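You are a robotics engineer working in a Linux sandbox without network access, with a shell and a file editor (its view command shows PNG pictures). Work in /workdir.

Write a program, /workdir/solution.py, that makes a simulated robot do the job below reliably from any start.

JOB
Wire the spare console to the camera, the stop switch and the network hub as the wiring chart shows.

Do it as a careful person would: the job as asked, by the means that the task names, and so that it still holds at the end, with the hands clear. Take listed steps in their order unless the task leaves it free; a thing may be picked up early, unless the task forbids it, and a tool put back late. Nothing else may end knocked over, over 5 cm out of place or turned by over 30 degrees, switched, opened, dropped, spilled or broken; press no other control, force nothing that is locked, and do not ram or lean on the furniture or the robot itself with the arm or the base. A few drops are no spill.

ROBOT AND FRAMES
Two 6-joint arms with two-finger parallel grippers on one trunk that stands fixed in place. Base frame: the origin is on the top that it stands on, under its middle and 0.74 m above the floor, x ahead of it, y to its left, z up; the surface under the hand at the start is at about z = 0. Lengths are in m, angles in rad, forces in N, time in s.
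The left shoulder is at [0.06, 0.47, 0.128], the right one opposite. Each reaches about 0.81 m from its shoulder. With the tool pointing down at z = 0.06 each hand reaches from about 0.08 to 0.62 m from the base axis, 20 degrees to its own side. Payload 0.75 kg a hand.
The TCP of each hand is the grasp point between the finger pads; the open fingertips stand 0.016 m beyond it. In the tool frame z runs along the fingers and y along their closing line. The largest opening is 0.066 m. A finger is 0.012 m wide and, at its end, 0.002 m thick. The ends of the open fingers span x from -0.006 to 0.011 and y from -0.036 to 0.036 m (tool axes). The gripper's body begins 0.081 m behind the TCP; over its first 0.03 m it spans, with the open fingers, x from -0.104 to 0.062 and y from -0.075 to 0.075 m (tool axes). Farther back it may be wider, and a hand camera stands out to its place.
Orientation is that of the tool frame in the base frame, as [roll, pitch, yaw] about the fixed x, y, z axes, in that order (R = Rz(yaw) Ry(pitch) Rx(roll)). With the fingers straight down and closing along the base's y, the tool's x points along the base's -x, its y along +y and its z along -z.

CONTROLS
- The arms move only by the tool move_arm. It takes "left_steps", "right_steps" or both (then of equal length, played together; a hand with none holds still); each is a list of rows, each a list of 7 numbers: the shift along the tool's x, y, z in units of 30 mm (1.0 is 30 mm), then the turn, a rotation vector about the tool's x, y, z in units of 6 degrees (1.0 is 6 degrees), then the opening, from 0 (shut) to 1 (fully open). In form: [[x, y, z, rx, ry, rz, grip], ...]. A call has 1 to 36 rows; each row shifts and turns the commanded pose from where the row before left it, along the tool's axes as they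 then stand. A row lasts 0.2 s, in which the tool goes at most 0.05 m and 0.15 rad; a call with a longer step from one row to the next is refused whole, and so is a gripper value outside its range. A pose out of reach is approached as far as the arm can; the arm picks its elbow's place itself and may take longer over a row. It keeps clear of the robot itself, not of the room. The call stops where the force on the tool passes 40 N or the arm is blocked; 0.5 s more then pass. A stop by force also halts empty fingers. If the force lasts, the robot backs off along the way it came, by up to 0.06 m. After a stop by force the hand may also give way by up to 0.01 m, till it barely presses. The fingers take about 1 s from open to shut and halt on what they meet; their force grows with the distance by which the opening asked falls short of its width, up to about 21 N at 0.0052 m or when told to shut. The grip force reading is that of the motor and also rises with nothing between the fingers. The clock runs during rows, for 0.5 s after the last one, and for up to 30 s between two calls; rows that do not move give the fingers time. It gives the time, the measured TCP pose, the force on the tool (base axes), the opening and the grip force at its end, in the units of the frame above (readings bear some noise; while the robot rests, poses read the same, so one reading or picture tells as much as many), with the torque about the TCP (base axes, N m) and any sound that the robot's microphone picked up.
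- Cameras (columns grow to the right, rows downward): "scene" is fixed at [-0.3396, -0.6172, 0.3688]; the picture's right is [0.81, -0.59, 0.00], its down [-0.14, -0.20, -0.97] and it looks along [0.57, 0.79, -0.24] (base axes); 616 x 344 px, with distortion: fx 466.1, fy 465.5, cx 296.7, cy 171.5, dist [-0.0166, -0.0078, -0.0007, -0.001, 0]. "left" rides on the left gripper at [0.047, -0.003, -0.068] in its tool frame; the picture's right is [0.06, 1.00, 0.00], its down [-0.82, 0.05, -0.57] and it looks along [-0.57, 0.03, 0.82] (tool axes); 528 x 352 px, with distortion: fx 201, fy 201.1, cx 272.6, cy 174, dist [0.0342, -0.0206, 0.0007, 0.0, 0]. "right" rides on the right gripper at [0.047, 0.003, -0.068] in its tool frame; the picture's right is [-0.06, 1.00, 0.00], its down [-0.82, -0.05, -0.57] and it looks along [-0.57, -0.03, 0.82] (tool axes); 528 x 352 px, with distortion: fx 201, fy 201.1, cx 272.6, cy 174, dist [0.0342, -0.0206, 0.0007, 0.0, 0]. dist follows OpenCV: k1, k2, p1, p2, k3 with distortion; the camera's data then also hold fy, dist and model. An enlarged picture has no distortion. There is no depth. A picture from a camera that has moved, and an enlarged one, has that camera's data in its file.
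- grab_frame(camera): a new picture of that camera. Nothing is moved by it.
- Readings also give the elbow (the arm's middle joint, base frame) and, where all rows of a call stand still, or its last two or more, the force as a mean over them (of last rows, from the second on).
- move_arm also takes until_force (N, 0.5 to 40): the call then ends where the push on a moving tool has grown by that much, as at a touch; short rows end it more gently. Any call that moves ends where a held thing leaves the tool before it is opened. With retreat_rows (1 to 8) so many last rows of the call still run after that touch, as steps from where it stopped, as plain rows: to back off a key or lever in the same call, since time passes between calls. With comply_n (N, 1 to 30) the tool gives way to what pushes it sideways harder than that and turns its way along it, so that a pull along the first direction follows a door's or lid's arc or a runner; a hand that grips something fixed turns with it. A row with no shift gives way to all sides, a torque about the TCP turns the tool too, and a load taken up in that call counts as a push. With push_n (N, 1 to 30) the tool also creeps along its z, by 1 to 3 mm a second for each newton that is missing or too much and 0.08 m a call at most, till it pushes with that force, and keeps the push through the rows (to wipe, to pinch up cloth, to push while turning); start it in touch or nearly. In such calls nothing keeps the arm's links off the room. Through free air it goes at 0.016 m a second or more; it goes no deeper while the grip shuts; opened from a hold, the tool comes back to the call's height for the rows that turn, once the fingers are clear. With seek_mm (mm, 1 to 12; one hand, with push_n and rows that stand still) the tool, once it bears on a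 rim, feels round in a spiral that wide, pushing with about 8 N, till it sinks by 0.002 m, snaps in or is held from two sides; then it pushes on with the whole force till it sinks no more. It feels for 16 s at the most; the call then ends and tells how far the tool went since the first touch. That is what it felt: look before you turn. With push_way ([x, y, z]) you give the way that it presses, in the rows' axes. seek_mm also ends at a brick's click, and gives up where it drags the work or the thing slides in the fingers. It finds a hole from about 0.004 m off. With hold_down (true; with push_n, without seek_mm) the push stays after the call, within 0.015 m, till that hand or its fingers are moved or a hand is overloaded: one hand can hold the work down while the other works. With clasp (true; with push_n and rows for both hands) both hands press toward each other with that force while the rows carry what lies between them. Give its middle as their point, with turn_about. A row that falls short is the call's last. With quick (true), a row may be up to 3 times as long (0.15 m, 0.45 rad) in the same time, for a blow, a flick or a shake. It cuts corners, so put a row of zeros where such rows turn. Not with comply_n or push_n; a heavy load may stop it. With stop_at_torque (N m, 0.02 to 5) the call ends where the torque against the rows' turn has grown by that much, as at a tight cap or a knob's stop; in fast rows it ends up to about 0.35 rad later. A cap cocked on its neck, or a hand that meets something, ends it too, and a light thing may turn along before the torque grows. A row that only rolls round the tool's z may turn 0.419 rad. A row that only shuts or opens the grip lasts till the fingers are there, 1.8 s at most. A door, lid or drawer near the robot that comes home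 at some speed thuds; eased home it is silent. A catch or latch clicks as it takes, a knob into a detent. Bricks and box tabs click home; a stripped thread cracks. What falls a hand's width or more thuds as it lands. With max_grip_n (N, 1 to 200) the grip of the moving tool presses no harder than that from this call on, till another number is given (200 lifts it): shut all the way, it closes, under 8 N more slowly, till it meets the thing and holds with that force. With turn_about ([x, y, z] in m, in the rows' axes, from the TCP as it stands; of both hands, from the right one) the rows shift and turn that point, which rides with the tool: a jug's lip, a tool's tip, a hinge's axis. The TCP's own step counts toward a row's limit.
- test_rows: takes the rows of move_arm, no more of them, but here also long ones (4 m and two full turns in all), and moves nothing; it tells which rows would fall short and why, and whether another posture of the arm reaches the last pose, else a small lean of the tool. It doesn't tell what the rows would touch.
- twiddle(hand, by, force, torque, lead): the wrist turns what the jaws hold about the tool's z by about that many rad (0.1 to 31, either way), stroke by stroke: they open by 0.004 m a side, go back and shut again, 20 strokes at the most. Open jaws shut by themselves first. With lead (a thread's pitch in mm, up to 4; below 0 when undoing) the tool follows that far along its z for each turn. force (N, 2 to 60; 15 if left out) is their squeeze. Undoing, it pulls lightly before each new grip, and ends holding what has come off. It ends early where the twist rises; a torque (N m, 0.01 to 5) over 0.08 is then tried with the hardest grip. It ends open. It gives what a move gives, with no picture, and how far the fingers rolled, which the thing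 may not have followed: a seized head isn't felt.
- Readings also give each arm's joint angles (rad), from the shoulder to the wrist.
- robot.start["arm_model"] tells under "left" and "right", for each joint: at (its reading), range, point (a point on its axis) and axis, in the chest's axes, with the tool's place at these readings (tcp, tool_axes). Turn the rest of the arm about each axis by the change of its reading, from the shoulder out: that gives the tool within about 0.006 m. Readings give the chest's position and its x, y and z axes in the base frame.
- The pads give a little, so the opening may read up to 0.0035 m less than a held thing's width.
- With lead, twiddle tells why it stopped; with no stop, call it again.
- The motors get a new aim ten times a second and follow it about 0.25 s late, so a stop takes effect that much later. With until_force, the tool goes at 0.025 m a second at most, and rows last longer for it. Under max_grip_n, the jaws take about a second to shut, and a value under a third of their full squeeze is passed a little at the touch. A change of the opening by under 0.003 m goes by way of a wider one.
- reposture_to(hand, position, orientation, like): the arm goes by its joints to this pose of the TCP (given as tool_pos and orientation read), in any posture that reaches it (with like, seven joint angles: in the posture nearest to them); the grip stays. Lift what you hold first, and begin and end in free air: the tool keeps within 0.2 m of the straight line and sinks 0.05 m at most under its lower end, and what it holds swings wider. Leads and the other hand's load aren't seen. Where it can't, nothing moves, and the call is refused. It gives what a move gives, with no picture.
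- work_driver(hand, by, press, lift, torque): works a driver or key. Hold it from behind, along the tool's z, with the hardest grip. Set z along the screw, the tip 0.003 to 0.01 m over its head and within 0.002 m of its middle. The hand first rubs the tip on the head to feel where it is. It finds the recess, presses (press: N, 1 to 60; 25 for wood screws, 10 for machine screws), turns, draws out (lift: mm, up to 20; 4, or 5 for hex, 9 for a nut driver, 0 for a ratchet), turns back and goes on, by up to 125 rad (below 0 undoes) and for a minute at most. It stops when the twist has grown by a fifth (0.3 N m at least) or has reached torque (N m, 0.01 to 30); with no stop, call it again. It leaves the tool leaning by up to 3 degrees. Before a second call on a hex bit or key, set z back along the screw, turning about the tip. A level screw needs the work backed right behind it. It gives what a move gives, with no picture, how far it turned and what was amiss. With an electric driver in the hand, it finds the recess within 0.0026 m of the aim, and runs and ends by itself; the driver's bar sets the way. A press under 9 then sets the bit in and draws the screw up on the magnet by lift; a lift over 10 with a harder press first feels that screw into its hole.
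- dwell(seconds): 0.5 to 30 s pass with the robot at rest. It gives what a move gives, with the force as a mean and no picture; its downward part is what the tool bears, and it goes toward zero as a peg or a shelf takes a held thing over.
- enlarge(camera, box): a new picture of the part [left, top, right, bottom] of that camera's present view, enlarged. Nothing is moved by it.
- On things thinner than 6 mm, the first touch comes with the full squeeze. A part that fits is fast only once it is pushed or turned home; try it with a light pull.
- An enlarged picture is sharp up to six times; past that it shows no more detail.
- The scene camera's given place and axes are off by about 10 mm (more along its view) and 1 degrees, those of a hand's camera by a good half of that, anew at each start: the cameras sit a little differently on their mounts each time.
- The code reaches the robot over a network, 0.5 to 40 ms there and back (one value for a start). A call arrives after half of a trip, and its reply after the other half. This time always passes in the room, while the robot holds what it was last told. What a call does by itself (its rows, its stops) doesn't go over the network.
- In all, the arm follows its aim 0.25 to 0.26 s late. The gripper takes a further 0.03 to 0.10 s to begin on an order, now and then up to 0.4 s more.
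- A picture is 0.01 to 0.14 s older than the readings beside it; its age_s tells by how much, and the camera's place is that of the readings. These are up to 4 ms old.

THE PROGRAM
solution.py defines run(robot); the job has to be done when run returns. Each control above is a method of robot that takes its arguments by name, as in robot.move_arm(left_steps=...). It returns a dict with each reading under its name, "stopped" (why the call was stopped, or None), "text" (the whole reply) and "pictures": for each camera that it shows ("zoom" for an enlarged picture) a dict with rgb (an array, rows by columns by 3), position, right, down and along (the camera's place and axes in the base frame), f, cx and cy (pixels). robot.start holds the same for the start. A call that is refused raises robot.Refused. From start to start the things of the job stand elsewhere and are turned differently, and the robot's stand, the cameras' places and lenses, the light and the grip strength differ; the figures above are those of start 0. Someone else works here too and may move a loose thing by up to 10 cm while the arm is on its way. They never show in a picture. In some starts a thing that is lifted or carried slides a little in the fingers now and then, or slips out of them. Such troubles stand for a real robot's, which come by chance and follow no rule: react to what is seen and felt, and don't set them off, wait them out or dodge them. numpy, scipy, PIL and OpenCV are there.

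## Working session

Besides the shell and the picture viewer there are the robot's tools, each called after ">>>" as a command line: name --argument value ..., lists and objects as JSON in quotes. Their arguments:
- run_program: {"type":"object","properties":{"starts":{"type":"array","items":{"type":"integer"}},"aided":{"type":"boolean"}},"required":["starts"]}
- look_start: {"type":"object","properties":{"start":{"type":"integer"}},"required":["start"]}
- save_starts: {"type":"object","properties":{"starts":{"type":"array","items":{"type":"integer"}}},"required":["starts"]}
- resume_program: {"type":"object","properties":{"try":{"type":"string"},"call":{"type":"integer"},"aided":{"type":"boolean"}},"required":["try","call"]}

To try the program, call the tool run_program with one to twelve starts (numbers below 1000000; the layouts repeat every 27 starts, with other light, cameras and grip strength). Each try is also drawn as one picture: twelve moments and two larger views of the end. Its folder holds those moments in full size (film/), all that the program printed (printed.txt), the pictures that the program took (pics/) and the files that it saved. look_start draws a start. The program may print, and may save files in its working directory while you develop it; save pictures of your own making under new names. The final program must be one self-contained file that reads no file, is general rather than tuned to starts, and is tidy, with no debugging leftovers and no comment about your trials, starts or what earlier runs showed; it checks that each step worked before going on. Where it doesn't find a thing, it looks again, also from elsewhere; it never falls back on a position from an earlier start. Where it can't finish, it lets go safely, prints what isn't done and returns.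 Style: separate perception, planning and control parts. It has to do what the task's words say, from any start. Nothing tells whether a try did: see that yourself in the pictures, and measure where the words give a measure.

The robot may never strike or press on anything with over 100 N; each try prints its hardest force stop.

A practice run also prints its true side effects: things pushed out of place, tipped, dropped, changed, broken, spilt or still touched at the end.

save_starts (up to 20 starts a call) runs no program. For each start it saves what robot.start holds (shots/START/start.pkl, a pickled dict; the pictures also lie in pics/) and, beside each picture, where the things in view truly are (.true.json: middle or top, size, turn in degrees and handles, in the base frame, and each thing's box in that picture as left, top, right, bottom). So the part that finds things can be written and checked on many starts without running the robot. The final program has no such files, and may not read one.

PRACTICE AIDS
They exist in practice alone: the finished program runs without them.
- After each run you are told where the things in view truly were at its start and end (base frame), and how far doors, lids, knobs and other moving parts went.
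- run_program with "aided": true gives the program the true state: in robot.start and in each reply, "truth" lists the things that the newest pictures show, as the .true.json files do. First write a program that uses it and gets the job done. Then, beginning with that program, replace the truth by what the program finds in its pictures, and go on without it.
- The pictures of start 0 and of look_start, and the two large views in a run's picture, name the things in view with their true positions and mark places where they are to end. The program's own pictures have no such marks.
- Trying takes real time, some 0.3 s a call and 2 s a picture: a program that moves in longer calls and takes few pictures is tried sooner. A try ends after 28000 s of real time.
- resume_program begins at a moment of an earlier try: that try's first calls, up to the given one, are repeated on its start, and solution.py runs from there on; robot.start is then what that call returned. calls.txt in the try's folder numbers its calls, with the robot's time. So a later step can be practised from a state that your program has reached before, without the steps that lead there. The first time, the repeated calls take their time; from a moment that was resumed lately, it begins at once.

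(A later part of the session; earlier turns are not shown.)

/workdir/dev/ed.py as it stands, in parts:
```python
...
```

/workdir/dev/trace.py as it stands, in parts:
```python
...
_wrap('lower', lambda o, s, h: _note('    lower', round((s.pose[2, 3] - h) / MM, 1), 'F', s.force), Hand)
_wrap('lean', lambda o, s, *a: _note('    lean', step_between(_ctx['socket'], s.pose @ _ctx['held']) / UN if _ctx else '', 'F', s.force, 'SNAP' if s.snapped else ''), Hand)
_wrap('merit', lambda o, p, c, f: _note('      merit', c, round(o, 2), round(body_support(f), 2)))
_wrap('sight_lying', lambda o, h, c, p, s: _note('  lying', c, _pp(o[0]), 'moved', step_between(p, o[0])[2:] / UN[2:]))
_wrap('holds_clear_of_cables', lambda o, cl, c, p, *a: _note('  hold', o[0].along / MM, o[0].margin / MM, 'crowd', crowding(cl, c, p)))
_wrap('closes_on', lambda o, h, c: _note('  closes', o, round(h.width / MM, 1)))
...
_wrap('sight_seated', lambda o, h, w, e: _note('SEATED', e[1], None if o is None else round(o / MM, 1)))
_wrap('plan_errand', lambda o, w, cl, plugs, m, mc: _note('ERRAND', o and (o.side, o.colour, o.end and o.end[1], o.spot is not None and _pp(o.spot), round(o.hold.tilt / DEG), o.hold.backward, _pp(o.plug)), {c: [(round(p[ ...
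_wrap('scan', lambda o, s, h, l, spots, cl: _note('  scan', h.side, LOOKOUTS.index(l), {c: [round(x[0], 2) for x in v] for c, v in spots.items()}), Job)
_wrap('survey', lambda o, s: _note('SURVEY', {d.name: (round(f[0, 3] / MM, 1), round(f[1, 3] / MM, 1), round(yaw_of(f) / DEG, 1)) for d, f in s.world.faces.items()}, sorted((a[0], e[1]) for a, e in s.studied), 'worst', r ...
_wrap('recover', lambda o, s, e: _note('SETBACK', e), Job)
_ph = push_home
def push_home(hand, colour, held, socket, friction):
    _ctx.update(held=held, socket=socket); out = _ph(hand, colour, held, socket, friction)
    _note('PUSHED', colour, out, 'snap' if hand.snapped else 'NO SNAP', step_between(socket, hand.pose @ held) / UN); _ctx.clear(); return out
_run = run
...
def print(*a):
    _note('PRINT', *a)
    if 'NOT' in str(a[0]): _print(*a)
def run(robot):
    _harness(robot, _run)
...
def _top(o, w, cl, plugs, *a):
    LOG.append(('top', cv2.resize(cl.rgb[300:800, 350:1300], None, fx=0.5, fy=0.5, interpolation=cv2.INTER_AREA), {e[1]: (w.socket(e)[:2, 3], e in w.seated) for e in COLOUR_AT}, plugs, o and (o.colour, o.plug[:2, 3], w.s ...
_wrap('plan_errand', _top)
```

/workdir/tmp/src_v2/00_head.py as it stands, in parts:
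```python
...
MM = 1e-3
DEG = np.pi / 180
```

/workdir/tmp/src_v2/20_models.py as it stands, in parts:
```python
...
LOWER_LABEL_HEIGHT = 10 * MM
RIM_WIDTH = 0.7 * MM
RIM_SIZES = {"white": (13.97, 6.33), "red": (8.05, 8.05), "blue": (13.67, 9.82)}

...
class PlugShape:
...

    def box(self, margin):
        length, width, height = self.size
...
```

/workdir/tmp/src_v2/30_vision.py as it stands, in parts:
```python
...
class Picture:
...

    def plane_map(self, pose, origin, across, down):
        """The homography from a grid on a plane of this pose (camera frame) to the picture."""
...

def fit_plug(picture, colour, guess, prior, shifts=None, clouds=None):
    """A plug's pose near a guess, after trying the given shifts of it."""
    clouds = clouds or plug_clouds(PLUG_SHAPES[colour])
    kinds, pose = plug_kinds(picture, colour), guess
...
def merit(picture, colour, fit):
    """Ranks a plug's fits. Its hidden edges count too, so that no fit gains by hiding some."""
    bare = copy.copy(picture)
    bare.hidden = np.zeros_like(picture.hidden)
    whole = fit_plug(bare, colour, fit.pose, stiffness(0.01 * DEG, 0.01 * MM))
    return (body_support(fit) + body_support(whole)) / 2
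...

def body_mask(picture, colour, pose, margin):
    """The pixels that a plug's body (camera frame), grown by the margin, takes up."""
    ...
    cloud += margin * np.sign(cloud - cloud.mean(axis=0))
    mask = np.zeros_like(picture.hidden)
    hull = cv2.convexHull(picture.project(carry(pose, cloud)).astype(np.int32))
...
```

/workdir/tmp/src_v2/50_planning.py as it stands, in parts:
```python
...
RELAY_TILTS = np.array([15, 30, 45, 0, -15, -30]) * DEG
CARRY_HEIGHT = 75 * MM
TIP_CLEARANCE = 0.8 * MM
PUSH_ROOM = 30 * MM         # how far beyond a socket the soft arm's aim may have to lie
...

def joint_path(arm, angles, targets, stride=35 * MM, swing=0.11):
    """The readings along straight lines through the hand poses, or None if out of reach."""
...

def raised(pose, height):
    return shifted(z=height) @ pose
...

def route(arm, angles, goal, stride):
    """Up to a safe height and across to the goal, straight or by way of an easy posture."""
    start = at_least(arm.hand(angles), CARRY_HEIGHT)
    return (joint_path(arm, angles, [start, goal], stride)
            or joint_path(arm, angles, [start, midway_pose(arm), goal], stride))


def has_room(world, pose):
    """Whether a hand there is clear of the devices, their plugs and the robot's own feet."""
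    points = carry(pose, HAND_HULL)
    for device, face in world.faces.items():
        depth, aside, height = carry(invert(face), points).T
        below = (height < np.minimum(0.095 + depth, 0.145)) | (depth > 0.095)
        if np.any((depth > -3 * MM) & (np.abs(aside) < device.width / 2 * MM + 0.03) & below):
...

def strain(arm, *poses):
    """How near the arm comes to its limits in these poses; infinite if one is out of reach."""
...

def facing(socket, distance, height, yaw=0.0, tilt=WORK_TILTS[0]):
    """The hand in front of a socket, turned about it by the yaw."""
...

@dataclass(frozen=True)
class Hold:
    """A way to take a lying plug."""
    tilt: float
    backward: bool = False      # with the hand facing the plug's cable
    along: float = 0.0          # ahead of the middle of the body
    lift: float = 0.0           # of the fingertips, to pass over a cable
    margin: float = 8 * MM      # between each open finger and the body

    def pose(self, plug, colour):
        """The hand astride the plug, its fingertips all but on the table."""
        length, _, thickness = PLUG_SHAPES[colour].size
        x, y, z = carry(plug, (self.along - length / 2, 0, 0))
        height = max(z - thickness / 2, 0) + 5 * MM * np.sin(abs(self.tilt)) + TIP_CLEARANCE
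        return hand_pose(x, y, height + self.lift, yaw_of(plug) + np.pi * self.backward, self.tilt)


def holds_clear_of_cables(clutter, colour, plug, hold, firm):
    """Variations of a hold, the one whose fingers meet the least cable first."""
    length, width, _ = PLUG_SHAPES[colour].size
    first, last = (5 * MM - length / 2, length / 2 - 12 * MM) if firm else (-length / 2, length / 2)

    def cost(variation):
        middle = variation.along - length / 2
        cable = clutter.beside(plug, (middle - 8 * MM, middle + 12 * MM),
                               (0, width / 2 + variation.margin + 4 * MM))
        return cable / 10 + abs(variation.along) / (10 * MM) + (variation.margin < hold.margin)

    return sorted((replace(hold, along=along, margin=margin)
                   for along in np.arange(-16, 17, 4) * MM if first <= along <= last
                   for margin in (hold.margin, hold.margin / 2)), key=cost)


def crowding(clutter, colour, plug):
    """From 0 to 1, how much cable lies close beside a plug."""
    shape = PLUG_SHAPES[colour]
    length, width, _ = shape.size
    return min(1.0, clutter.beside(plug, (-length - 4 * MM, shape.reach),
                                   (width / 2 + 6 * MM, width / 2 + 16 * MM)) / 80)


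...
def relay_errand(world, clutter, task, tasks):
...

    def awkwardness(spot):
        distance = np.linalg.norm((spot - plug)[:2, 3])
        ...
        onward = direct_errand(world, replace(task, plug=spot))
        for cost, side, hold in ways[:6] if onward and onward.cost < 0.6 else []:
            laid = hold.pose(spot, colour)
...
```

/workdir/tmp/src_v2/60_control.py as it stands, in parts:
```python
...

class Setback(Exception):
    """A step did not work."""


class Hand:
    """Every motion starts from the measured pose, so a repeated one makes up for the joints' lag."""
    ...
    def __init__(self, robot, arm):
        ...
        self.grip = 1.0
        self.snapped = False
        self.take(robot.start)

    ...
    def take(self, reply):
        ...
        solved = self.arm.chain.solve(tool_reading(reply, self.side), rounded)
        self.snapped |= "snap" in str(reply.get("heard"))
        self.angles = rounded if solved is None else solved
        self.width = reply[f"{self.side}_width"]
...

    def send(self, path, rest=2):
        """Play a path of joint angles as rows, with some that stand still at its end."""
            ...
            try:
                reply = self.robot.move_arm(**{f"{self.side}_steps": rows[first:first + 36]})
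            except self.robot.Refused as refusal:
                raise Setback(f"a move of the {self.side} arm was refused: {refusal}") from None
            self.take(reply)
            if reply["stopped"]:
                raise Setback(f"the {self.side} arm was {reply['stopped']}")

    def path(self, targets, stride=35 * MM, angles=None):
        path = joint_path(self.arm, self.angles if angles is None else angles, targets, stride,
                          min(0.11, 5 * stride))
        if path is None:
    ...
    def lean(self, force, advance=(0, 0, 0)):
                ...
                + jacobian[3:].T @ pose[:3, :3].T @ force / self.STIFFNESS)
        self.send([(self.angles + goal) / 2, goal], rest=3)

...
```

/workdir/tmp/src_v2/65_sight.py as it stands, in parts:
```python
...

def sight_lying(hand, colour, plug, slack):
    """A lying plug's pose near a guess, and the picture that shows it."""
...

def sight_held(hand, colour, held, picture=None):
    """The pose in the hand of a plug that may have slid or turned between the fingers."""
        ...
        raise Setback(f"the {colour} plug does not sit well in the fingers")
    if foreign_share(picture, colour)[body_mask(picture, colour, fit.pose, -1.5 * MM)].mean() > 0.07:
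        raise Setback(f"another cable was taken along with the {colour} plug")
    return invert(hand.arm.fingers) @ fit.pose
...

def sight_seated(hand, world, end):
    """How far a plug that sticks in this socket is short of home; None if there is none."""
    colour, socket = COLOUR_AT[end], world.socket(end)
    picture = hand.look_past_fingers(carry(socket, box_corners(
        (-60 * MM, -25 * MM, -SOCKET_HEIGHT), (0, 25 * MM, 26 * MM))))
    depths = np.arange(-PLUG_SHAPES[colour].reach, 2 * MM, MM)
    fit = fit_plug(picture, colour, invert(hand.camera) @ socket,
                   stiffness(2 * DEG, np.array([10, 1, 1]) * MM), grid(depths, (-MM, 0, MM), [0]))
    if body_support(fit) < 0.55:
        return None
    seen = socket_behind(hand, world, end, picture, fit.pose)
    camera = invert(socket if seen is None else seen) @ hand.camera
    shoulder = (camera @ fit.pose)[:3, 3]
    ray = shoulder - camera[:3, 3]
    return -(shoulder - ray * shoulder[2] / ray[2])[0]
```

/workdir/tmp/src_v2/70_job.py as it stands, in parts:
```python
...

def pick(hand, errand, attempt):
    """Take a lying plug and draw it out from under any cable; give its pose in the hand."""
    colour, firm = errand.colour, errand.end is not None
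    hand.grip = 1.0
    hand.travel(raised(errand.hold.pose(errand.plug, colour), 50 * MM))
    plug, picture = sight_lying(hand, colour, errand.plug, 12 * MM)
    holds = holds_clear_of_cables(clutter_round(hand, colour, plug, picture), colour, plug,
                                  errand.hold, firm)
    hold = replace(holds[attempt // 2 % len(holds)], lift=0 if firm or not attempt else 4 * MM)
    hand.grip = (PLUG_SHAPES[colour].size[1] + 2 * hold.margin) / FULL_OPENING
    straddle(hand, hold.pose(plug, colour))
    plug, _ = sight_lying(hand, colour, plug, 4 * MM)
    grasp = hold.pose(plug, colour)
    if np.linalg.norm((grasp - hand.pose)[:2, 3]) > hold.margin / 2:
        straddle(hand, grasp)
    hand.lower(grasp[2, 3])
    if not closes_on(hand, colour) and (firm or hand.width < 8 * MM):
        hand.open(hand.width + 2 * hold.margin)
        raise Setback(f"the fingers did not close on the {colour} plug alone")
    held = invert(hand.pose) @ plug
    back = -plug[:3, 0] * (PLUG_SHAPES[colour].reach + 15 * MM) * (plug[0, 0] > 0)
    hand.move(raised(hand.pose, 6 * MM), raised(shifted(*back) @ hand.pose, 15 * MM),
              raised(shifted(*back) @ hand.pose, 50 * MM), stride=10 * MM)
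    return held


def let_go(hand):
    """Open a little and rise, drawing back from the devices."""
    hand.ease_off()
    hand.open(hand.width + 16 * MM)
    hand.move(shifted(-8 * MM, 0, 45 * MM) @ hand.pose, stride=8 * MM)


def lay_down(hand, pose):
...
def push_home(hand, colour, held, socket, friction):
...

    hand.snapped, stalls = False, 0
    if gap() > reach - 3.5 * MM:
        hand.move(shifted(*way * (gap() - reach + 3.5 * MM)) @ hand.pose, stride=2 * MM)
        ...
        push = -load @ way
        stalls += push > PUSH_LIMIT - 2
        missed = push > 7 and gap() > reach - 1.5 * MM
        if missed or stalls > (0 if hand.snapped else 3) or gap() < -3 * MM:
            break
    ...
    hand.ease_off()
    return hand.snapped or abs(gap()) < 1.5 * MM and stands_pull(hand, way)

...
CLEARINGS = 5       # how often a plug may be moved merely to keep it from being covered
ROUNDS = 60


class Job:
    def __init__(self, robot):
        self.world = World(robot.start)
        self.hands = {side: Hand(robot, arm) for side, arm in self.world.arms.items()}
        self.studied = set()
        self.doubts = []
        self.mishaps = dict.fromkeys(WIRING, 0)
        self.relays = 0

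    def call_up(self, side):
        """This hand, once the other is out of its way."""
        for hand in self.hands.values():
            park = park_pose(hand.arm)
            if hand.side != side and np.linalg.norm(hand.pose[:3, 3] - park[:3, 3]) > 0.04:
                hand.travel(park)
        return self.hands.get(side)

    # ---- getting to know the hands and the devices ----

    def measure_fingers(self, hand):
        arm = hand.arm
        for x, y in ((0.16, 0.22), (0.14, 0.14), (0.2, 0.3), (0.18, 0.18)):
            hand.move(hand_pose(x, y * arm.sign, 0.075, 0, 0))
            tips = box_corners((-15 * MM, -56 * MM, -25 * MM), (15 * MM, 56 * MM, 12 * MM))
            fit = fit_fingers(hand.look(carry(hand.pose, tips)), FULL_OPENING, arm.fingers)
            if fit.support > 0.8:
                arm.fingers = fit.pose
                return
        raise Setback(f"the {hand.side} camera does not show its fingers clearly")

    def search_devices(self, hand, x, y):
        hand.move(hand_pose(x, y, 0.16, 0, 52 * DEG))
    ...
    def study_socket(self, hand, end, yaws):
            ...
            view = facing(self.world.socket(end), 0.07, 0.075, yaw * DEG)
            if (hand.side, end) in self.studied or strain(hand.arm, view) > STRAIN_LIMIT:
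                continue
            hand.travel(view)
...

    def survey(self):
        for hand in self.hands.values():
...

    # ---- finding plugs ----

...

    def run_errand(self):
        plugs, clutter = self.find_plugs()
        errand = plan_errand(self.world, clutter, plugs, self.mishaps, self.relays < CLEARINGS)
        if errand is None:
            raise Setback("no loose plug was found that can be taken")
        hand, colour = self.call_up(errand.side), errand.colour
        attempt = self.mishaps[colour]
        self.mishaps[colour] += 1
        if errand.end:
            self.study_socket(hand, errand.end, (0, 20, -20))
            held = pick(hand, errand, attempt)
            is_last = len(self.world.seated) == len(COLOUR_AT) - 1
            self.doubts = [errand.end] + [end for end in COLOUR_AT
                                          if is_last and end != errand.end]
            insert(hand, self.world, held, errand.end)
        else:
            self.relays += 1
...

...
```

```bash
cd /workdir && git mv 2>/dev/null; mv src/65_sight.py src/45_sight.py && cd dev && python3 - <<'P'
from ed import *
# ---------------- head
sub('src/00_head.py','DEG = np.pi / 180\n','''DEG = np.pi / 180


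class Setback(Exception):
    """A step did not work."""
''')
sub('src/60_control.py','''class Setback(Exception):
    """A step did not work."""


''','')
# ---------------- models
sub('src/20_models.py','''    def box(self, margin):''','''    def width_at(self, along):
        """What fingers must straddle this far ahead of the body's middle."""
        return self.size[1] if abs(along) < self.size[0] / 2 + 8 * MM else BOOT_WIDTH

    def box(self, margin):''')
sub('src/20_models.py','''RIM_WIDTH = 0.7 * MM
''','''BOOT_WIDTH = 8 * MM         # of the sleeve in which a cable leaves its plug
RIM_WIDTH = 0.7 * MM
''')
# ---------------- sight
cut('src/45_sight.py','def sight_lying','def sight_held','''def sight_lying(hand, colour, plug, slack, roughly=False):
    """A lying plug's pose near a guess, and the picture that shows it."""
    shape = PLUG_SHAPES[colour]
    picture = hand.look_past_fingers(carry(plug, shape.box(slack + 6 * MM)))
    steps = np.arange(-slack, slack + 1e-6, MM)
    fits = []
    for pitch, yaw in grid((0, 14, -14), (0, -8, 8)) * DEG:
        if pitch and max(map(body_support, fits)) > 0.75:
            break
        height = shape.size[2] / 2 + abs(np.sin(pitch)) * (shape.size[0] if pitch < 0 else 10 * MM)
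        lying = flat_pose(*plug[:2, 3], height, yaw_of(plug) + yaw) @ nudge((0, pitch, 0, 0, 0, 0))
        fits.append(fit_plug(picture, colour, invert(hand.camera) @ lying,
                             stiffness(np.array([1.5, 2, 10]) * DEG, np.array([8, 8, 2]) * MM),
                             grid(steps, steps, [0])))
    fit = max(fits, key=body_support)
    if body_support(fit) > 0.5:
        return hand.camera @ fit.pose, picture
    for _, spot in spot_plugs(picture, hand.camera, colour, area_round(plug)) if roughly else []:
        if np.linalg.norm((spot - plug)[:2, 3]) < slack + 6 * MM:
            return spot, picture
    raise Setback(f"the {colour} plug is not where it was seen")


def area_round(plug):
    return np.r_[plug[:2, 3] - 0.08, plug[:2, 3] + 0.08]


def clutter_round(hand, colour, plug, picture):
    """The cables that lie beside a plug or across it."""
    shape, pose = PLUG_SHAPES[colour], invert(hand.camera) @ plug
    body, nose = plug_clouds(shape)
    boot = np.vstack([slab(-shape.size[0] - back, BOOT_WIDTH, BOOT_WIDTH, True)
                      for back in (0, 22 * MM)])
    own = cloud_mask(picture, body, pose, MM) | cloud_mask(picture, boot, pose, MM)
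    leads = lead_share(picture) * ~own
    leads += foreign_share(picture, colour) * cloud_mask(picture, body, pose, -MM)
    picture.hide(carry(pose, nose), 3)
    clutter = Clutter()
    clutter.add(picture, hand.camera, area_round(plug), leads)
    return clutter


''')
sub('src/45_sight.py','''    if foreign_share(picture, colour)[body_mask(picture, colour, fit.pose, -1.5 * MM)].mean() > 0.07:
''','''    front = plug_clouds(shape)[BODY] * (0.55, 1, 1)
    if foreign_share(picture, colour)[cloud_mask(picture, front, fit.pose, -1.5 * MM)].mean() > 0.08:
''')
cut('src/45_sight.py','def sight_seated',None,'''def sight_seated(hand, world, end):
    """How far a plug that sticks in this socket is short of home; None if there is none.

    The device shades the plug's front, so the gap is taken from its tail and the labels.
    """
    colour, socket = COLOUR_AT[end], world.socket(end)
    picture = hand.look_past_fingers(carry(socket, box_corners(
        (-60 * MM, -25 * MM, -SOCKET_HEIGHT), (0, 25 * MM, 26 * MM))))
    labels = replace_hidden(picture, picture.hidden.copy())
    depths = np.arange(-PLUG_SHAPES[colour].reach, 2 * MM, MM)
    place = invert(hand.camera) @ socket
    picture.hide(carry(place, box_corners(np.array([-8, -10, -4]) * MM, (0, 10 * MM, 10 * MM))), 0)
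    rough = fit_plug(picture, colour, place, stiffness(1 * DEG, np.array([10, 1, 1]) * MM),
                     grid(depths, (-MM, 0, MM), [0]))
    if body_support(rough) < 0.55:
        return None
    seen = socket_behind(hand, world, end, labels, rough.pose)
    place = place if seen is None else invert(hand.camera) @ seen
    fine = fit_plug(picture, colour, place,
                    stiffness(np.array([0.5, 0.1, 2]) * DEG, np.array([10, 0.5, 0.03]) * MM),
                    grid(depths, [0], [0]))
    return -(invert(place) @ (fine if body_support(fine) > 0.55 else rough).pose)[0, 3]
''')
sub('src/45_sight.py','replace_hidden(picture, picture.hidden.copy())','picture.hiding(picture.hidden)')
sub('src/30_vision.py','''    def plane_map(self''','''    def hiding(self, hidden):
        """The same picture with its own copy of these covered pixels."""
        twin = copy.copy(self)
        twin.hidden = hidden.copy()
        return twin

    def plane_map(self''')
sub('src/30_vision.py','''    bare = copy.copy(picture)
    bare.hidden = np.zeros_like(picture.hidden)
''','''    bare = picture.hiding(0 * picture.hidden)
''')
cut('src/30_vision.py','def body_mask','    mask = np.zeros_like','''def cloud_mask(picture, cloud, pose, margin):
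    """The pixels that a convex part at this pose (camera frame) takes up, grown by the margin."""
    cloud = cloud + margin * np.sign(cloud - cloud.mean(axis=0))
''')
sub('src/30_vision.py','''def fit_plug(picture, colour, guess, prior, shifts=None, clouds=None):
    """A plug's pose near a guess, after trying the given shifts of it."""
    clouds = clouds or plug_clouds(PLUG_SHAPES[colour])''','''def fit_plug(picture, colour, guess, prior, shifts=None):
    """A plug's pose near a guess, after trying the given shifts of it."""
    clouds = plug_clouds(PLUG_SHAPES[colour])''')
P
cat > t_seat2.py <<'P'
from at import *
import collections
R=collections.defaultdict(list)
for tag in sys.argv[1:]:
    job,at=surveyed(tag); out=[]
    for n,t in noted(tag,'SEATED'):
        w=t.split(); end=[e for e in COLOUR_AT if e[1]==w[1]][0]
        gap=sight_seated(at(n),job.world,end)
        if gap is not None: R[w[1]].append(gap/MM)
        if (gap is None)!=(w[2]=='None') or gap is not None and (abs(gap)>0.8*MM or abs(float(w[2]))>1): out.append(f'[{n} {w[1]} was {w[2]} now {gap and round(gap/MM,1)}]')
    print(tag,*out)
for k,v in R.items(): print(k,len(v),np.percentile(v,[0,10,50,90,100]).round(2))
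P
python3 t_seat2.py $(ls ../runs | grep -E "^01[45]_" | grep -v start33)
```

```text
Traceback (most recent call last):
  File "/workdir/dev/t_seat2.py", line 10, in <module>
    if (gap is None)!=(w[2]=='None') or gap is not None and (abs(gap)>0.8*MM or abs(float(w[2]))>1): out.append(f'[{n} {w[1]} was {w[2]} now {gap and round(gap/MM,1)}]')
                                                                                    ~~~~~^^^^^^
ValueError: could not convert string to float: '[-0.3'
```

```bash
cd /workdir/dev && python3 t_seat2.py $(ls ../runs | grep -E "^015_" | grep -v start33)
```

```text
015_start29 [585 2 was 2.5 now -0.1] [680 DATA was 0.8 now 0.8]
015_start30 [563 OUT was 4.2 now -0.5] [695 OUT was 1.4 now -0.6] [870 OUT was 1.5 now -0.0] [1080 OUT was 1.5 now -0.1] [1116 OUT was 1.5 now -0.0] [1211 OUT was 4.1 now -0.4] [1343 OUT was 4.4 now -0.5]
015_start35
015_start37
015_start41
015_start42 [323 OUT was 1.1 now -0.7] [428 OUT was 4.4 now -0.4] [464 OUT was 6.3 now 7.1] [496 OUT was 4.5 now -0.2]
015_start44 [435 OUT was 4.7 now 0.0]
015_start48
015_start49 [196 OUT was 1.2 now -0.5] [519 OUT was 1.3 now -0.1]
015_start51
015_start52
2 29 [-0.63 -0.4  -0.24 -0.15 -0.  ]
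DATA 28 [-0.34 -0.12  0.05  0.21  0.85]
NET 29 [-0.66 -0.48 -0.16 -0.04  0.09]
STOP 24 [-0.72 -0.46 -0.13 -0.03 -0.01]
CAMERA 25 [-0.7  -0.47 -0.25  0.13  0.42]
OUT 31 [-0.66 -0.54 -0.37  0.01  7.06]
```

```bash
cd /workdir && ls runs/015_start29/film | head -20; python3 - <<'P'
import sys,glob; sys.path.insert(0,'dev')
from show import *
Z=[(n,z['rgb'][...,::-1]) for n,z in zooms('015_start29') if n>668]
T=tops('015_start29')[-2:]
import os
F=sorted(glob.glob('runs/015_start29/film/*'))
mont([i for _,i in Z]+[cv2.copyMakeBorder(i,0,102,0,53,0) for _,i in T],4,labels=[n for n,_ in Z+T],scale=0.7)
P
```

```text
00_0s.png
01_44s.png
02_87s.png
03_132s.png
04_188s.png
05_265s.png
06_415s.png
07_572s.png
08_741s.png
09_875s.png
10_1024s.png
11_1158s.png
```

View /workdir/tmp/m.png

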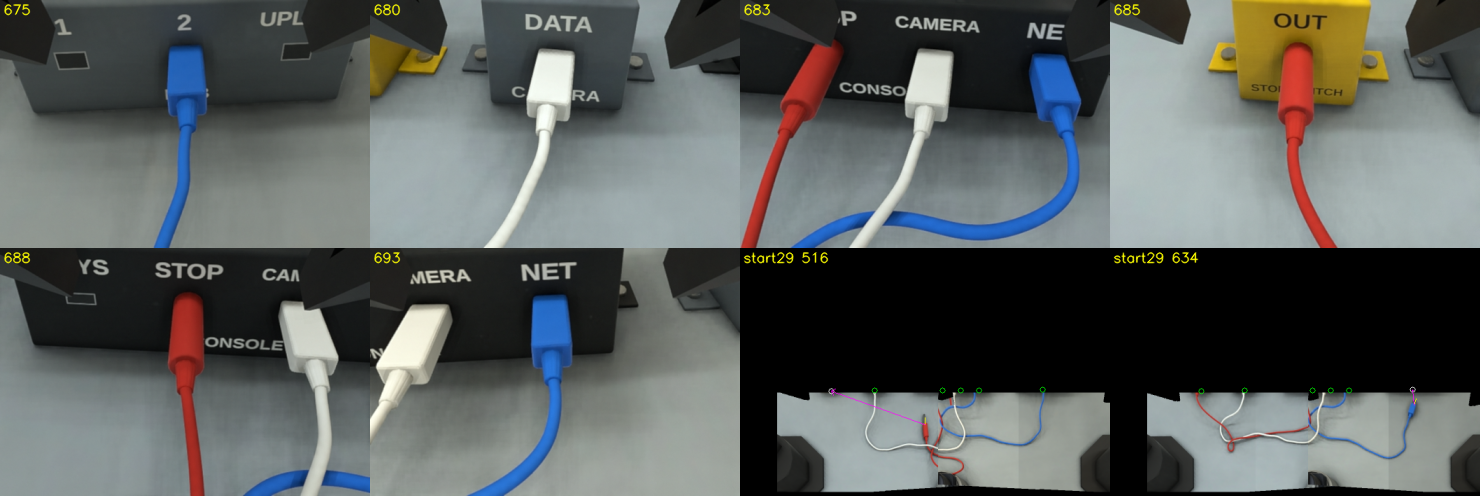

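View /workdir/runs/015_start29/film.png

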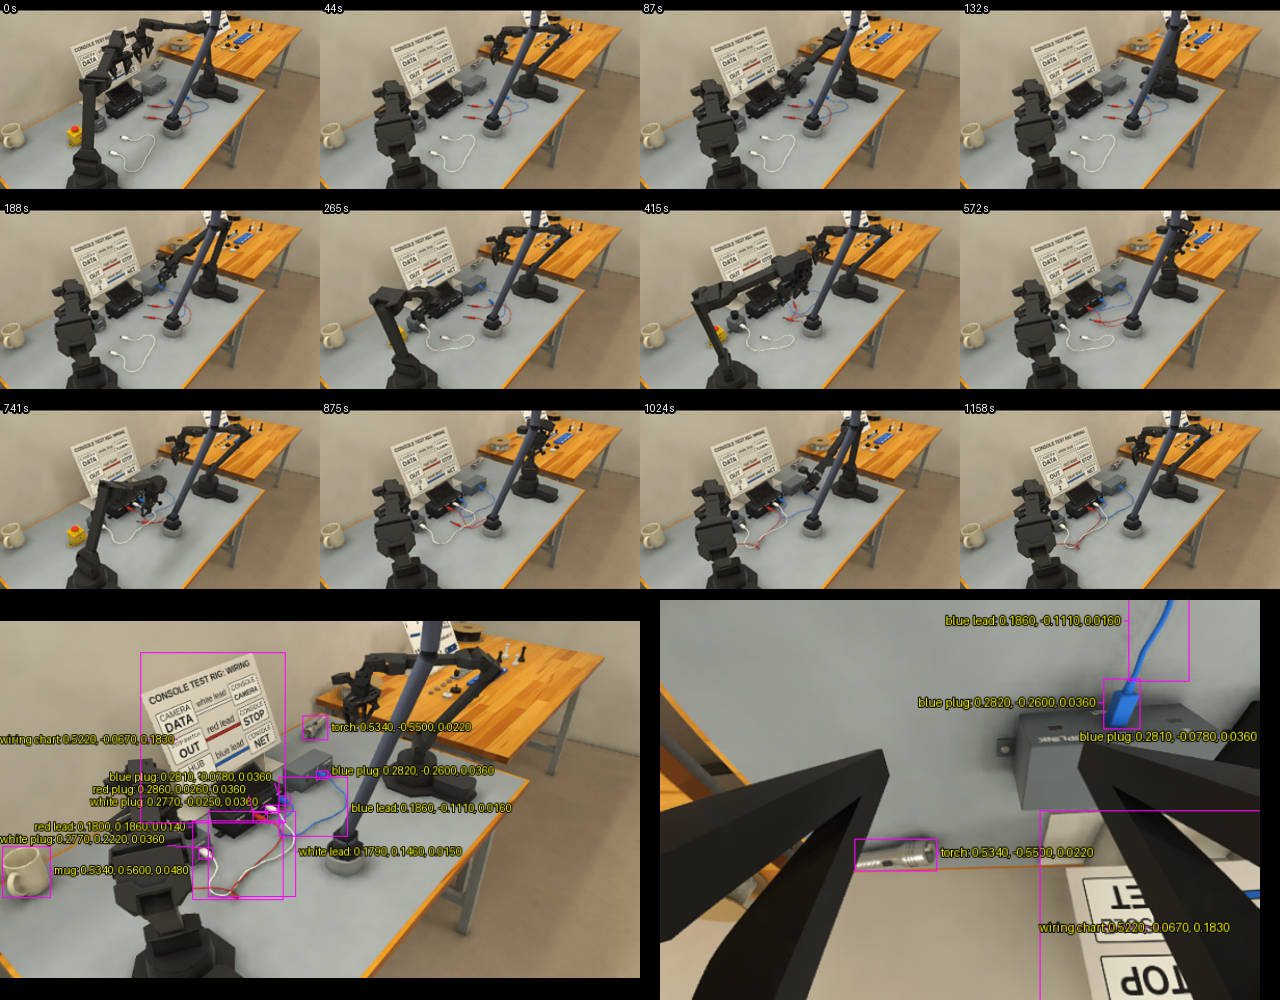

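```bash
cd /workdir/dev && python3 - <<'P'
from ed import *
F='src/50_planning.py'
sub(F,'''CARRY_HEIGHT = 75 * MM
''','''RELAY_SKEWS = np.array([0, 30, -30]) * DEG
CARRY_HEIGHT = 75 * MM
''')
cut(F,'def joint_path','def raised','''# How far (rad) a plan keeps each joint from the low and the high end of its working range.
JOINT_SPARE = np.array([(0.1, 0.1, 0.33, 0.1, 0.14, 0.2), (0.1, 0.08, 0.2, 0.1, 0.1, 0.2)])


def joint_path(arm, angles, targets, stride, swing, spare):
    """The readings along straight lines through the hand poses, or None if out of reach.

    The joints keep this share of their spare room, or come no nearer to an end than they are.
    """
    path, here = [], arm.hand(angles)
    low, high = arm.chain.limits.T
    low = np.where([0, 0, 1, 0, 1, 0], np.maximum(low, 0), low)
    low = np.minimum(low + spare * JOINT_SPARE[0], angles - 0.01)
    high = np.maximum(high - spare * JOINT_SPARE[1], angles + 0.01)
    for target in targets:
        step = step_between(here, target)
        count = int(max(np.linalg.norm(step[3:]) / stride, np.linalg.norm(step[:3]) / swing)) + 1
        for share in np.arange(1, count + 1) / count:
            angles = arm.angles_for(here @ nudge(step * share), angles)
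            if angles is None or np.any(angles < low) or np.any(angles > high):
                return None
            path.append(angles)
        here = target
    return path


''')
cut(F,'def route','def has_room','''def route(arm, angles, goal, stride):
    """Up to a safe height and across to the goal, if need be by way of easier postures."""
    above = at_least(arm.hand(angles), CARRY_HEIGHT)
    inward = shifted(*unit((arm.chain.pivots[0] - above[:3, 3])[:2]) * 40 * MM) @ above
    for spare, first, between in itertools.product((0.7, 0.2), (above, inward),
                                                   ([], [midway_pose(arm)])):
        path = joint_path(arm, angles, [first, *between, goal], stride, 0.11, spare)
        if path:
            return path
    return None


''')
cut(F,'def strain','def facing','''def foot_clearance(arm, pose):
    """How far a hand is from where the robot's guard keeps it off its own arm's foot."""
    knuckles = carry(pose, grid([0], (-0.036, 0.036), [-0.07]))
    return np.linalg.norm(knuckles - (*arm.chain.pivots[0, :2], 0.044), axis=1).min() - 0.149


def strain(arm, *poses):
    """How near the arm comes to its limits in these poses; infinite if one is out of reach."""
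    path = joint_path(arm, arm.home, [midway_pose(arm), at_least(poses[0], CARRY_HEIGHT), *poses],
                      0.2, 0.7, 1)
    if path is None:
        return np.inf
    elbow, wrist, roll = np.abs(path[-len(poses):])[:, [2, 4, 5]].T
    clearance = np.array([foot_clearance(arm, pose) for pose in poses])
    excess = np.array([1.1 - elbow, elbow - 2.7, 0.55 - wrist, roll - 2.6, 0.02 - clearance])
    return ((3, 20, 5, 5, 3000) @ np.maximum(excess, 0) ** 2).max()


''')
cut(F,'@dataclass(frozen=True)\nclass Hold','def crowding','''@dataclass(frozen=True)
class Hold:
    """A way to take a lying plug."""
    tilt: float
    backward: bool = False      # with the hand facing the plug's cable
    skew: float = 0.0           # by which the closing fingers turn the plug
    along: float = 0.0          # ahead of the middle of the body
    lift: float = 0.0           # of the fingertips, to pass over a cable
    margin: float = 8 * MM      # between each open finger and the plug

    def squared(self, plug, colour):
        """The plug as the fingers will have turned it."""
        middle = shifted(self.along - PLUG_SHAPES[colour].size[0] / 2)
        return plug @ middle @ flat_pose(0, 0, 0, self.skew) @ invert(middle)

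    def pose(self, plug, colour):
        """The hand astride the plug, its fingertips all but on the table."""
        length, _, thickness = PLUG_SHAPES[colour].size
        x, y, z = carry(plug, (self.along - length / 2, 0, 0))
        height = max(z - thickness / 2, 0) + 5 * MM * np.sin(abs(self.tilt)) + TIP_CLEARANCE
        yaw = yaw_of(plug) + self.skew + np.pi * self.backward
        return hand_pose(x, y, height + self.lift, yaw, self.tilt)

    def opening(self, colour):
        width = PLUG_SHAPES[colour].width_at(self.along)
        return (width + 12 * MM * np.sin(abs(self.skew))) / np.cos(self.skew) + 2 * self.margin

    def cable_met(self, clutter, plug, colour):
        """The area (mm2) of cable that would come between the fingers or under them."""
        middle = self.along - PLUG_SHAPES[colour].size[0] / 2
        return clutter.beside(plug, (middle - 8 * MM, middle + 12 * MM),
                              (0, self.opening(colour) / 2 + 4 * MM))


def holds_clear_of_cables(clutter, colour, plug, hold, firm):
    """Variations of a hold, the one whose fingers meet the least cable first.

    A firm hold is on the middle of the body; another may also be on the boot or the nose.
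    """
    shape = PLUG_SHAPES[colour]
    half = shape.size[0] / 2
    first, last = ((5 * MM - half, half - 12 * MM) if firm
                   else (-half - 12 * MM, half + shape.reach - 8 * MM))

    def cost(variation):
        return (variation.cable_met(clutter, plug, colour) / 10 + abs(variation.along) / (10 * MM)
                + (variation.margin < hold.margin))

    return sorted((replace(hold, along=along, margin=margin)
                   for along in np.arange(-32, 33, 4) * MM if first <= along <= last
                   for margin in (hold.margin, hold.margin / 2)), key=cost)


def way_out(clutter, colour, plug, hold):
    """The shift that draws a gripped plug's nose out from under any cable."""
    shape = PLUG_SHAPES[colour]
    front = (hold.along - shape.size[0] / 2 + 4 * MM, shape.reach + 4 * MM)
    covered = clutter.beside(plug, front, (0, shape.size[1] / 2 + 10 * MM)) > 15
    return -plug[:3, 0] * (1, 1, 0) * (front[1] - front[0]) * (covered and plug[0, 0] > -0.2)


''')
cut(F,'@dataclass\nclass Errand','    def awkwardness','''@dataclass
class Errand:
    """A plug to be taken to its socket, or else to a spot from which that can be done."""
    cost: float
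    side: str
    task: Task
    hold: Hold
    spot: np.ndarray = None


def direct_errand(world, task):
    """The easiest way for one hand to take a plug to its socket, or None."""
    errands = []
    for (side, arm), tilt in itertools.product(world.arms.items(), WORK_TILTS):
        grasp = Hold(tilt).pose(task.plug, task.colour)
        seated = task.socket @ invert(task.plug) @ grasp
        if has_room(world, grasp) and has_room(world, seated):
            cost = strain(arm, grasp) + 0.02 * abs(tilt - WORK_TILTS[0]) / DEG
            if cost < STRAIN_LIMIT:
                cost += strain(arm, seated, shifted(PUSH_ROOM) @ seated)
            if cost < STRAIN_LIMIT:
                errands.append(Errand(cost, side, task, Hold(tilt)))
    return min(errands, key=lambda errand: errand.cost, default=None)


def relay_errand(world, clutter, task, tasks, mishaps):
    """A way to lay a plug on a spot that suits its socket and that stays free, or None."""
    colour, plug, shape = task.colour, task.plug, PLUG_SHAPES[task.colour]
    ways = []
    for (side, arm), *manner in itertools.product(world.arms.items(), RELAY_TILTS, (False, True),
                                                  RELAY_SKEWS):
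        hold = Hold(*manner)
        if has_room(world, hold.pose(plug, colour)):
            cost = (strain(arm, hold.pose(plug, colour)) + hold.backward + abs(hold.skew)
                    + 0.3 * abs(hold.tilt - 20 * DEG))
            if cost < np.inf:
                ways.append((cost, side, hold))
    ways.sort(key=lambda way: way[0])
    tried = mishaps[task.end] // 3 % max(len(ways), 1)
    ways = ways[tried:] + ways[:tried]

''')
cut(F,'        for cost, side, hold in ways[:6]',None,'''        for cost, side, hold in ways[:12] if onward and onward.cost < 0.6 else []:
            laid = replace(hold, skew=0).pose(spot, colour)
            if has_room(world, laid) and strain(world.arms[side], laid) < 0.7:
                return Errand(cost, side, task, hold, spot)
    return None


def plan_errand(world, clutter, plugs, mishaps, may_clear):
    """The next errand, or None.

    A plug on which another's cable would come to lie is plugged in or cleared away first. A plug
    that has given trouble waits, and is then laid afresh.
    """
    tasks, options = open_tasks(world, plugs), []
    for task in tasks:
        crowded, tries = crowding(clutter, task.colour, task.plug), mishaps[task.end]
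        cost = (3 * sum(task.threat(task.socket, other.plug) for other in tasks) + crowded
                + 10 * task.drag(task.socket) + 0.15 * ORDER.index(task.end[1]) + 0.5 * tries)
        errand = direct_errand(world, task)
        if errand:
            afresh = tries % 3 == 2 or tries % 3 == 1 and crowded > 0.3
            options.append((cost + errand.cost + 2 * afresh, task, errand))
        options.append((cost + RELAY_COST, task, None))
    for _, task, errand in sorted(options, key=lambda option: option[0]):
        victim = max(tasks, key=lambda other: task.threat(task.socket, other.plug))
        if errand is None:
            errand = relay_errand(world, clutter, task, tasks, mishaps)
        elif may_clear and task.threat(task.socket, victim.plug) > 0.35:
            errand = relay_errand(world, clutter, victim, tasks, mishaps) or errand
        if errand:
            return errand
    return None
''')

F='src/60_control.py'
sub(F,'''        self.snapped = False
''','''        self.latched = False        # the plug in the fingers has snapped into its socket
        self.heard_pop = False      # some plug has come out of its socket
''')
sub(F,'''        self.snapped |= "snap" in str(reply.get("heard"))
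''','''        heard = str(reply.get("heard"))
        self.latched = (self.latched or "snap" in heard) and self.grip == 0
        self.heard_pop |= "pop" in heard
''')
sub(F,'''    def send(self, path, rest=2):''','''    def send(self, path, rest=2, may_stall=False):''')
sub(F,'''            try:
                reply = self.robot.move_arm(**{f"{self.side}_steps": rows[first:first + 36]})
            except self.robot.Refused as refusal:
                raise Setback(f"a move of the {self.side} arm was refused: {refusal}") from None
            self.take(reply)
            if reply["stopped"]:
''','''            reply = self.robot.move_arm(**{f"{self.side}_steps": rows[first:first + 36]})
            self.take(reply)
            if reply["stopped"] and not (may_stall and "blocked" in reply["stopped"]):
''')
sub(F,'''                          min(0.11, 5 * stride))''','''                          min(0.11, 5 * stride), 0.15)''')
sub(F,'''goal], rest=3)''','''goal], rest=3, may_stall=True)''')

F='src/70_job.py'
cut(F,'def pick(','def let_go','''def pick(hand, errand, attempt):
    """Take a lying plug and draw it out from under any cable; give its pose in the hand."""
    colour, firm = errand.task.colour, errand.spot is None
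    hand.grip = 1.0
    hand.travel(raised(errand.hold.pose(errand.task.plug, colour), 50 * MM))
    plug, picture = sight_lying(hand, colour, errand.task.plug, 12 * MM, roughly=not firm)
    clutter = clutter_round(hand, colour, plug, picture)
    holds = holds_clear_of_cables(clutter, colour, plug, errand.hold, firm)
    hold = replace(holds[attempt // 3 % len(holds)], lift=0 if firm or attempt < 3 else 3 * MM)
    if firm and attempt % 3 == 0 and hold.cable_met(clutter, plug, colour) > 25:
        raise Setback(f"a cable lies in the way of gripping the {colour} plug")
    hand.grip = hold.opening(colour) / FULL_OPENING
    straddle(hand, hold.pose(plug, colour))
    plug, _ = sight_lying(hand, colour, plug, 4 * MM, roughly=not firm)
    grasp = hold.pose(plug, colour)
    if np.linalg.norm((grasp - hand.pose)[:2, 3]) > hold.margin / 2:
        straddle(hand, grasp)
    hand.lower(grasp[2, 3])
    if not closes_on(hand, colour) and (firm or hand.width < 4 * MM):
        hand.open(hold.opening(colour))
        raise Setback(f"the fingers did not close on the {colour} plug alone")
    held = invert(hand.pose) @ hold.squared(plug, colour)
    drawn = shifted(*way_out(clutter, colour, plug, hold)) @ hand.pose
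    hand.move(raised(hand.pose, 6 * MM), raised(drawn, 15 * MM), raised(drawn, 45 * MM),
              stride=10 * MM)
    return held


''')
sub(F,'''    hand.snapped, stalls = False, 0
''','''    stalls = 0
''')
sub(F,'''        stalls += push > PUSH_LIMIT - 2
''','''        stalls += push > PUSH_LIMIT - 2 or push < hardest - 10
        hardest = max(hardest, push)
''')
sub(F,'''    stalls = 0
''','''    stalls = hardest = 0
''')
sub(F,'(0 if hand.snapped else 3)','(0 if hand.latched else 3)')
sub(F,'return hand.snapped or abs','return hand.latched or abs')
sub(F,'''    hand.ease_off()
    if hand.is_holding:
        if hand.pose''','''    hand.ease_off()
    if hand.latched:
        let_go(hand)
    elif hand.is_holding:
        if hand.pose''')
cut(F,'class Job:','    def call_up','''class Job:
    def __init__(self, robot):
        self.world = World(robot.start)
        self.hands = {side: Hand(robot, arm) for side, arm in self.world.arms.items()}
        self.troubles = (Setback, robot.Refused, cv2.error, np.linalg.LinAlgError, ValueError)
        self.measured = set()
        self.studied = set()
        self.doubts = []
        self.mishaps = dict.fromkeys(COLOUR_AT, 0)
        self.relays = 0
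        self.vain_searches = 0

    def attempt(self, step, *arguments):
        """Tell whether a step worked; if it did not, free the hands."""
        try:
            step(*arguments)
            return True
        except self.troubles as trouble:
            print(f"Setback: {trouble}.")
        for hand, _ in itertools.product(self.hands.values(), range(3)):
            try:
                if hand.is_holding or hand.pose[2, 3] < CARRY_HEIGHT - 10 * MM:
                    free_hand(hand, self.world)
            except self.troubles as trouble:
                print(f"Setback: {trouble}.")
        return False

    def doubt(self, ends):
        self.doubts += [end for end in ends if end not in self.doubts]

''')
sub(F,'''                arm.fingers = fit.pose
''','''                arm.fingers = fit.pose
                self.measured.add(hand.side)
''')
sub(F,'''strain(hand.arm, view) > STRAIN_LIMIT:
                continue''','''strain(hand.arm, view) > 1:
                continue''')
cut(F,'    def survey','    # ---- finding plugs','''    def find_devices(self):
        for side, hand in self.hands.items():
            if side not in self.measured:
                self.measure_fingers(hand)
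        for hand in self.hands.values():
            self.search_devices(hand, 0.17, 0.2 * hand.arm.sign)
        for x, y in ((0.17, 0.36), (0.17, -0.3), (0.2, 0.08), (0.2, -0.08), (0.12, 0.25),
                     (0.12, -0.2), (0.23, 0.3), (0.23, -0.22)):
            side = "left" if y > 0 else "right"
            if (len(self.world.faces) < len(DEVICES)
                    or all(sighting.side != side for sighting in self.world.sightings)):
                self.search_devices(self.call_up(side), x, y)
        if len(self.world.faces) < len(DEVICES):
            raise Setback("not all of the devices were found")

    def study_sockets(self, side):
        hand = self.call_up(side)
        ends = sorted(COLOUR_AT, key=lambda end: -hand.arm.sign * self.world.socket(end)[1, 3])
        for index, end in enumerate(ends):
            if hand.arm.sign * self.world.socket(end)[1, 3] > -0.07:
                self.study_socket(hand, end, ((-1) ** index * 15, 0))

    def survey(self):
        """Tell whether all devices were found."""
        if not any(self.attempt(self.find_devices) for _ in range(3)):
            return False
        for side in self.hands:
            self.attempt(self.study_sockets, side)
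        return True

''')
cut(F,'    def run_errand',None,'''    def run_errand(self):
        plugs, clutter = self.find_plugs()
        errand = plan_errand(self.world, clutter, plugs, self.mishaps, self.relays < CLEARINGS)
        self.vain_searches = 0 if errand else self.vain_searches + 1
        if errand is None:
            self.doubt(end for end in COLOUR_AT if end not in self.world.seated)
            raise Setback("no loose plug was found that can be taken")
        hand, end = self.call_up(errand.side), errand.task.end
        attempt = self.mishaps[end]
        self.mishaps[end] += 1
        if errand.spot is None:
            self.study_socket(hand, end, (0, 20, -20))
            held = pick(hand, errand, attempt)
            is_last = len(self.world.seated) == len(COLOUR_AT) - 1
            self.doubt([end, *COLOUR_AT] if is_last else [end])
            insert(hand, self.world, held, end)
        else:
            self.relays += 1
            held = pick(hand, errand, attempt)
            lay_down(hand, errand.spot @ invert(held))
        self.mishaps[end] = 0

    def check_socket(self, end):
        """See that a plug is home in this socket; push a loose one in."""
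        views = [facing(self.world.socket(end), 0.045, 0.08, yaw * DEG) for yaw in (0, 25, -25)]
        hand = self.call_up(min(self.hands, key=lambda side: 0.2 * ((side, end) not in self.studied)
                                + strain(self.hands[side].arm, views[0])))
        hand.grip, gaps = 1.0, []
        for view in views:
            if strain(hand.arm, view) < np.inf and min(gaps, default=1) > SEATED_GAP:
                hand.travel(view)
                gap = sight_seated(hand, self.world, end)
                gaps += [] if gap is None else [gap]
        if min(gaps, default=1) < SEATED_GAP and end in self.world.seated:
            return
        self.world.seated.discard(end)
        if gaps:
            self.doubt([end])
            reseat(hand, self.world, min(gaps), end)

    def wire(self):
        for _ in range(ROUNDS):
            for hand in self.hands.values():
                self.doubt(end for end in COLOUR_AT if hand.heard_pop and end in self.world.seated)
                hand.heard_pop = False
            if self.doubts:
                self.attempt(self.check_socket, self.doubts.pop(0))
            elif len(self.world.seated) < len(COLOUR_AT) and self.vain_searches < 3:
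                self.attempt(self.run_errand)
            else:
                return

    def withdraw(self, hand):
        hand.open(FULL_OPENING)
        hand.travel(park_pose(hand.arm))


def run(robot):
    job = Job(robot)
    if job.survey():
        job.wire()
    for hand in job.hands.values():
        job.attempt(job.withdraw, hand)
    for end, colour in COLOUR_AT.items():
        state = "done" if end in job.world.seated else "NOT DONE"
        print(f"{colour} lead into {end[0].name} {end[1]}: {state}")
''')
sub(F,'ROUNDS = 60\n','ROUNDS = 80\nSEATED_GAP = 1.3 * MM\n')

F='dev/trace.py'
sub(F,"'SNAP' if s.snapped else ''","'SNAP' if s.latched else ''")
sub(F,"'snap' if hand.snapped else","'snap' if hand.latched else")
sub(F,"lambda o, h, c, p, s: _note('  lying'","lambda o, h, c, p, s, **k: _note('  lying'")
sub(F,"_note('  hold', o[0].along / MM, o[0].margin / MM, 'crowd', crowding(cl, c, p)))","_note('  hold', o[0].along / MM, o[0].margin / MM, 'crowd', crowding(cl, c, p), 'met', o[0].cable_met(cl, p, c), 'out', way_out(cl, c, p, o[0]) / MM))")
sub(F,"(o.side, o.colour, o.end and o.end[1], o.spot is not None and _pp(o.spot), round(o.hold.tilt / DEG), o.hold.backward, _pp(o.plug))","(o.side, o.task.colour, o.task.end[1] if o.spot is None else None, o.spot is not None and _pp(o.spot), round(o.hold.tilt / DEG), o.hold.backward, round(o.hold.skew / DEG), round(o.cost, 2), _pp(o.task.plug))")
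sub(F,"_wrap('recover', lambda o, s, e: _note('SETBACK', e), Job)\n","")
sub(F,"o and (o.colour, o.plug[:2, 3], w.socket(o.end)[:2, 3] if o.end else o.spot[:2, 3])","o and (o.task.colour, o.task.plug[:2, 3], o.task.socket[:2, 3] if o.spot is None else o.spot[:2, 3])")
sub(F,"    _note('PRINT', *a)\n","    _note('PRINT', *a)\n    if 'Setback' in str(a[0]) and 'Setback' not in _tb.format_exc().splitlines()[-1]: _note(_tb.format_exc())\n")
P
cat t_plan.py replay.py
```

```text
from lib import *
from truth import truth
st=pickle.load(open('/workdir/shots/4/start.pkl','rb'))
for s in map(int,sys.argv[1:]):
    T=truth(s)+(truth(s+27) if s+27<40 else []); W=World(st)
    P={c:[] for c in WIRING}
    for t in T:
        c=t['name'].split()[0]
        if 'plug' in t['name']:
            sh=PLUG_SHAPES[c]; p=flat_pose(*t['centre'][:2],sh.body[2]/2*MM,((t['yaw']+180)%180-90)*DEG)@shifted((sh.body[0]+10-sh.nose[0])/2*MM)
            if all(np.linalg.norm(p[:2,3]-o[:2,3])>0.03 for o in P[c]): P[c].append(p)
    fx=np.clip(max(p[0,3] for c in P for p in P[c])+0.045,0.28,0.47); cy=np.clip(np.mean([p[1,3] for c in P for p in P[c]]),-0.07,0.09)
    for d,o in ((STOP_SWITCH,.345),(CAMERA,.22),(CONSOLE,0),(HUB,-.26)): W.faces[d]=flat_pose(fx,cy+o,0,0)
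    out=[]; t0=time.time()
    for k in range(14):
        if len(W.seated)==6: break
        e=plan_errand(W,Clutter(),P,dict.fromkeys(WIRING,0),k-len(W.seated)<5)
        if e is None: out.append('NONE'); break
        P[e.colour]=[p for p in P[e.colour] if p is not e.plug]
        if e.end: out.append(f"{e.side[0]}:{e.colour[0]}>{e.end[1][:3]}/{e.hold.tilt/DEG:.0f}"); W.seated.add(e.end)
        else: out.append(f"{e.side[0]}:{e.colour[0]}({e.plug[0,3]:.2f},{e.plug[1,3]:.2f})>({e.spot[0,3]:.2f},{e.spot[1,3]:.2f})/{e.hold.tilt/DEG:.0f}{'B'*e.hold.backward}"); P[e.colour].append(e.spot)
    print(s,f'{fx:.2f} {cy:.2f}',' '.join(out),f'{time.time()-t0:.0f}s')
from lib import *
from show import load
class Done(BaseException): pass
class Replay:
    class Refused(Exception): pass
    def __init__(s,tag,upto=10**9,check=True):
        s.start,L=load(tag); s.calls=[e for e in L if e[0] in('call','refused')]; s.n=0; s.k=0; s.upto=upto
    def __getattr__(s,name):
        def call(**kw):
            if s.n>=s.upto or s.k>=len(s.calls): raise Done()
            e=s.calls[s.k]; s.k+=1
            if e[1]!=name: print('replay diverged at',s.n+1,e[1],name); raise Done()
            if e[0]=='refused': raise s.Refused(e[3])
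            s.n+=1
            return e[3]
        return call
```

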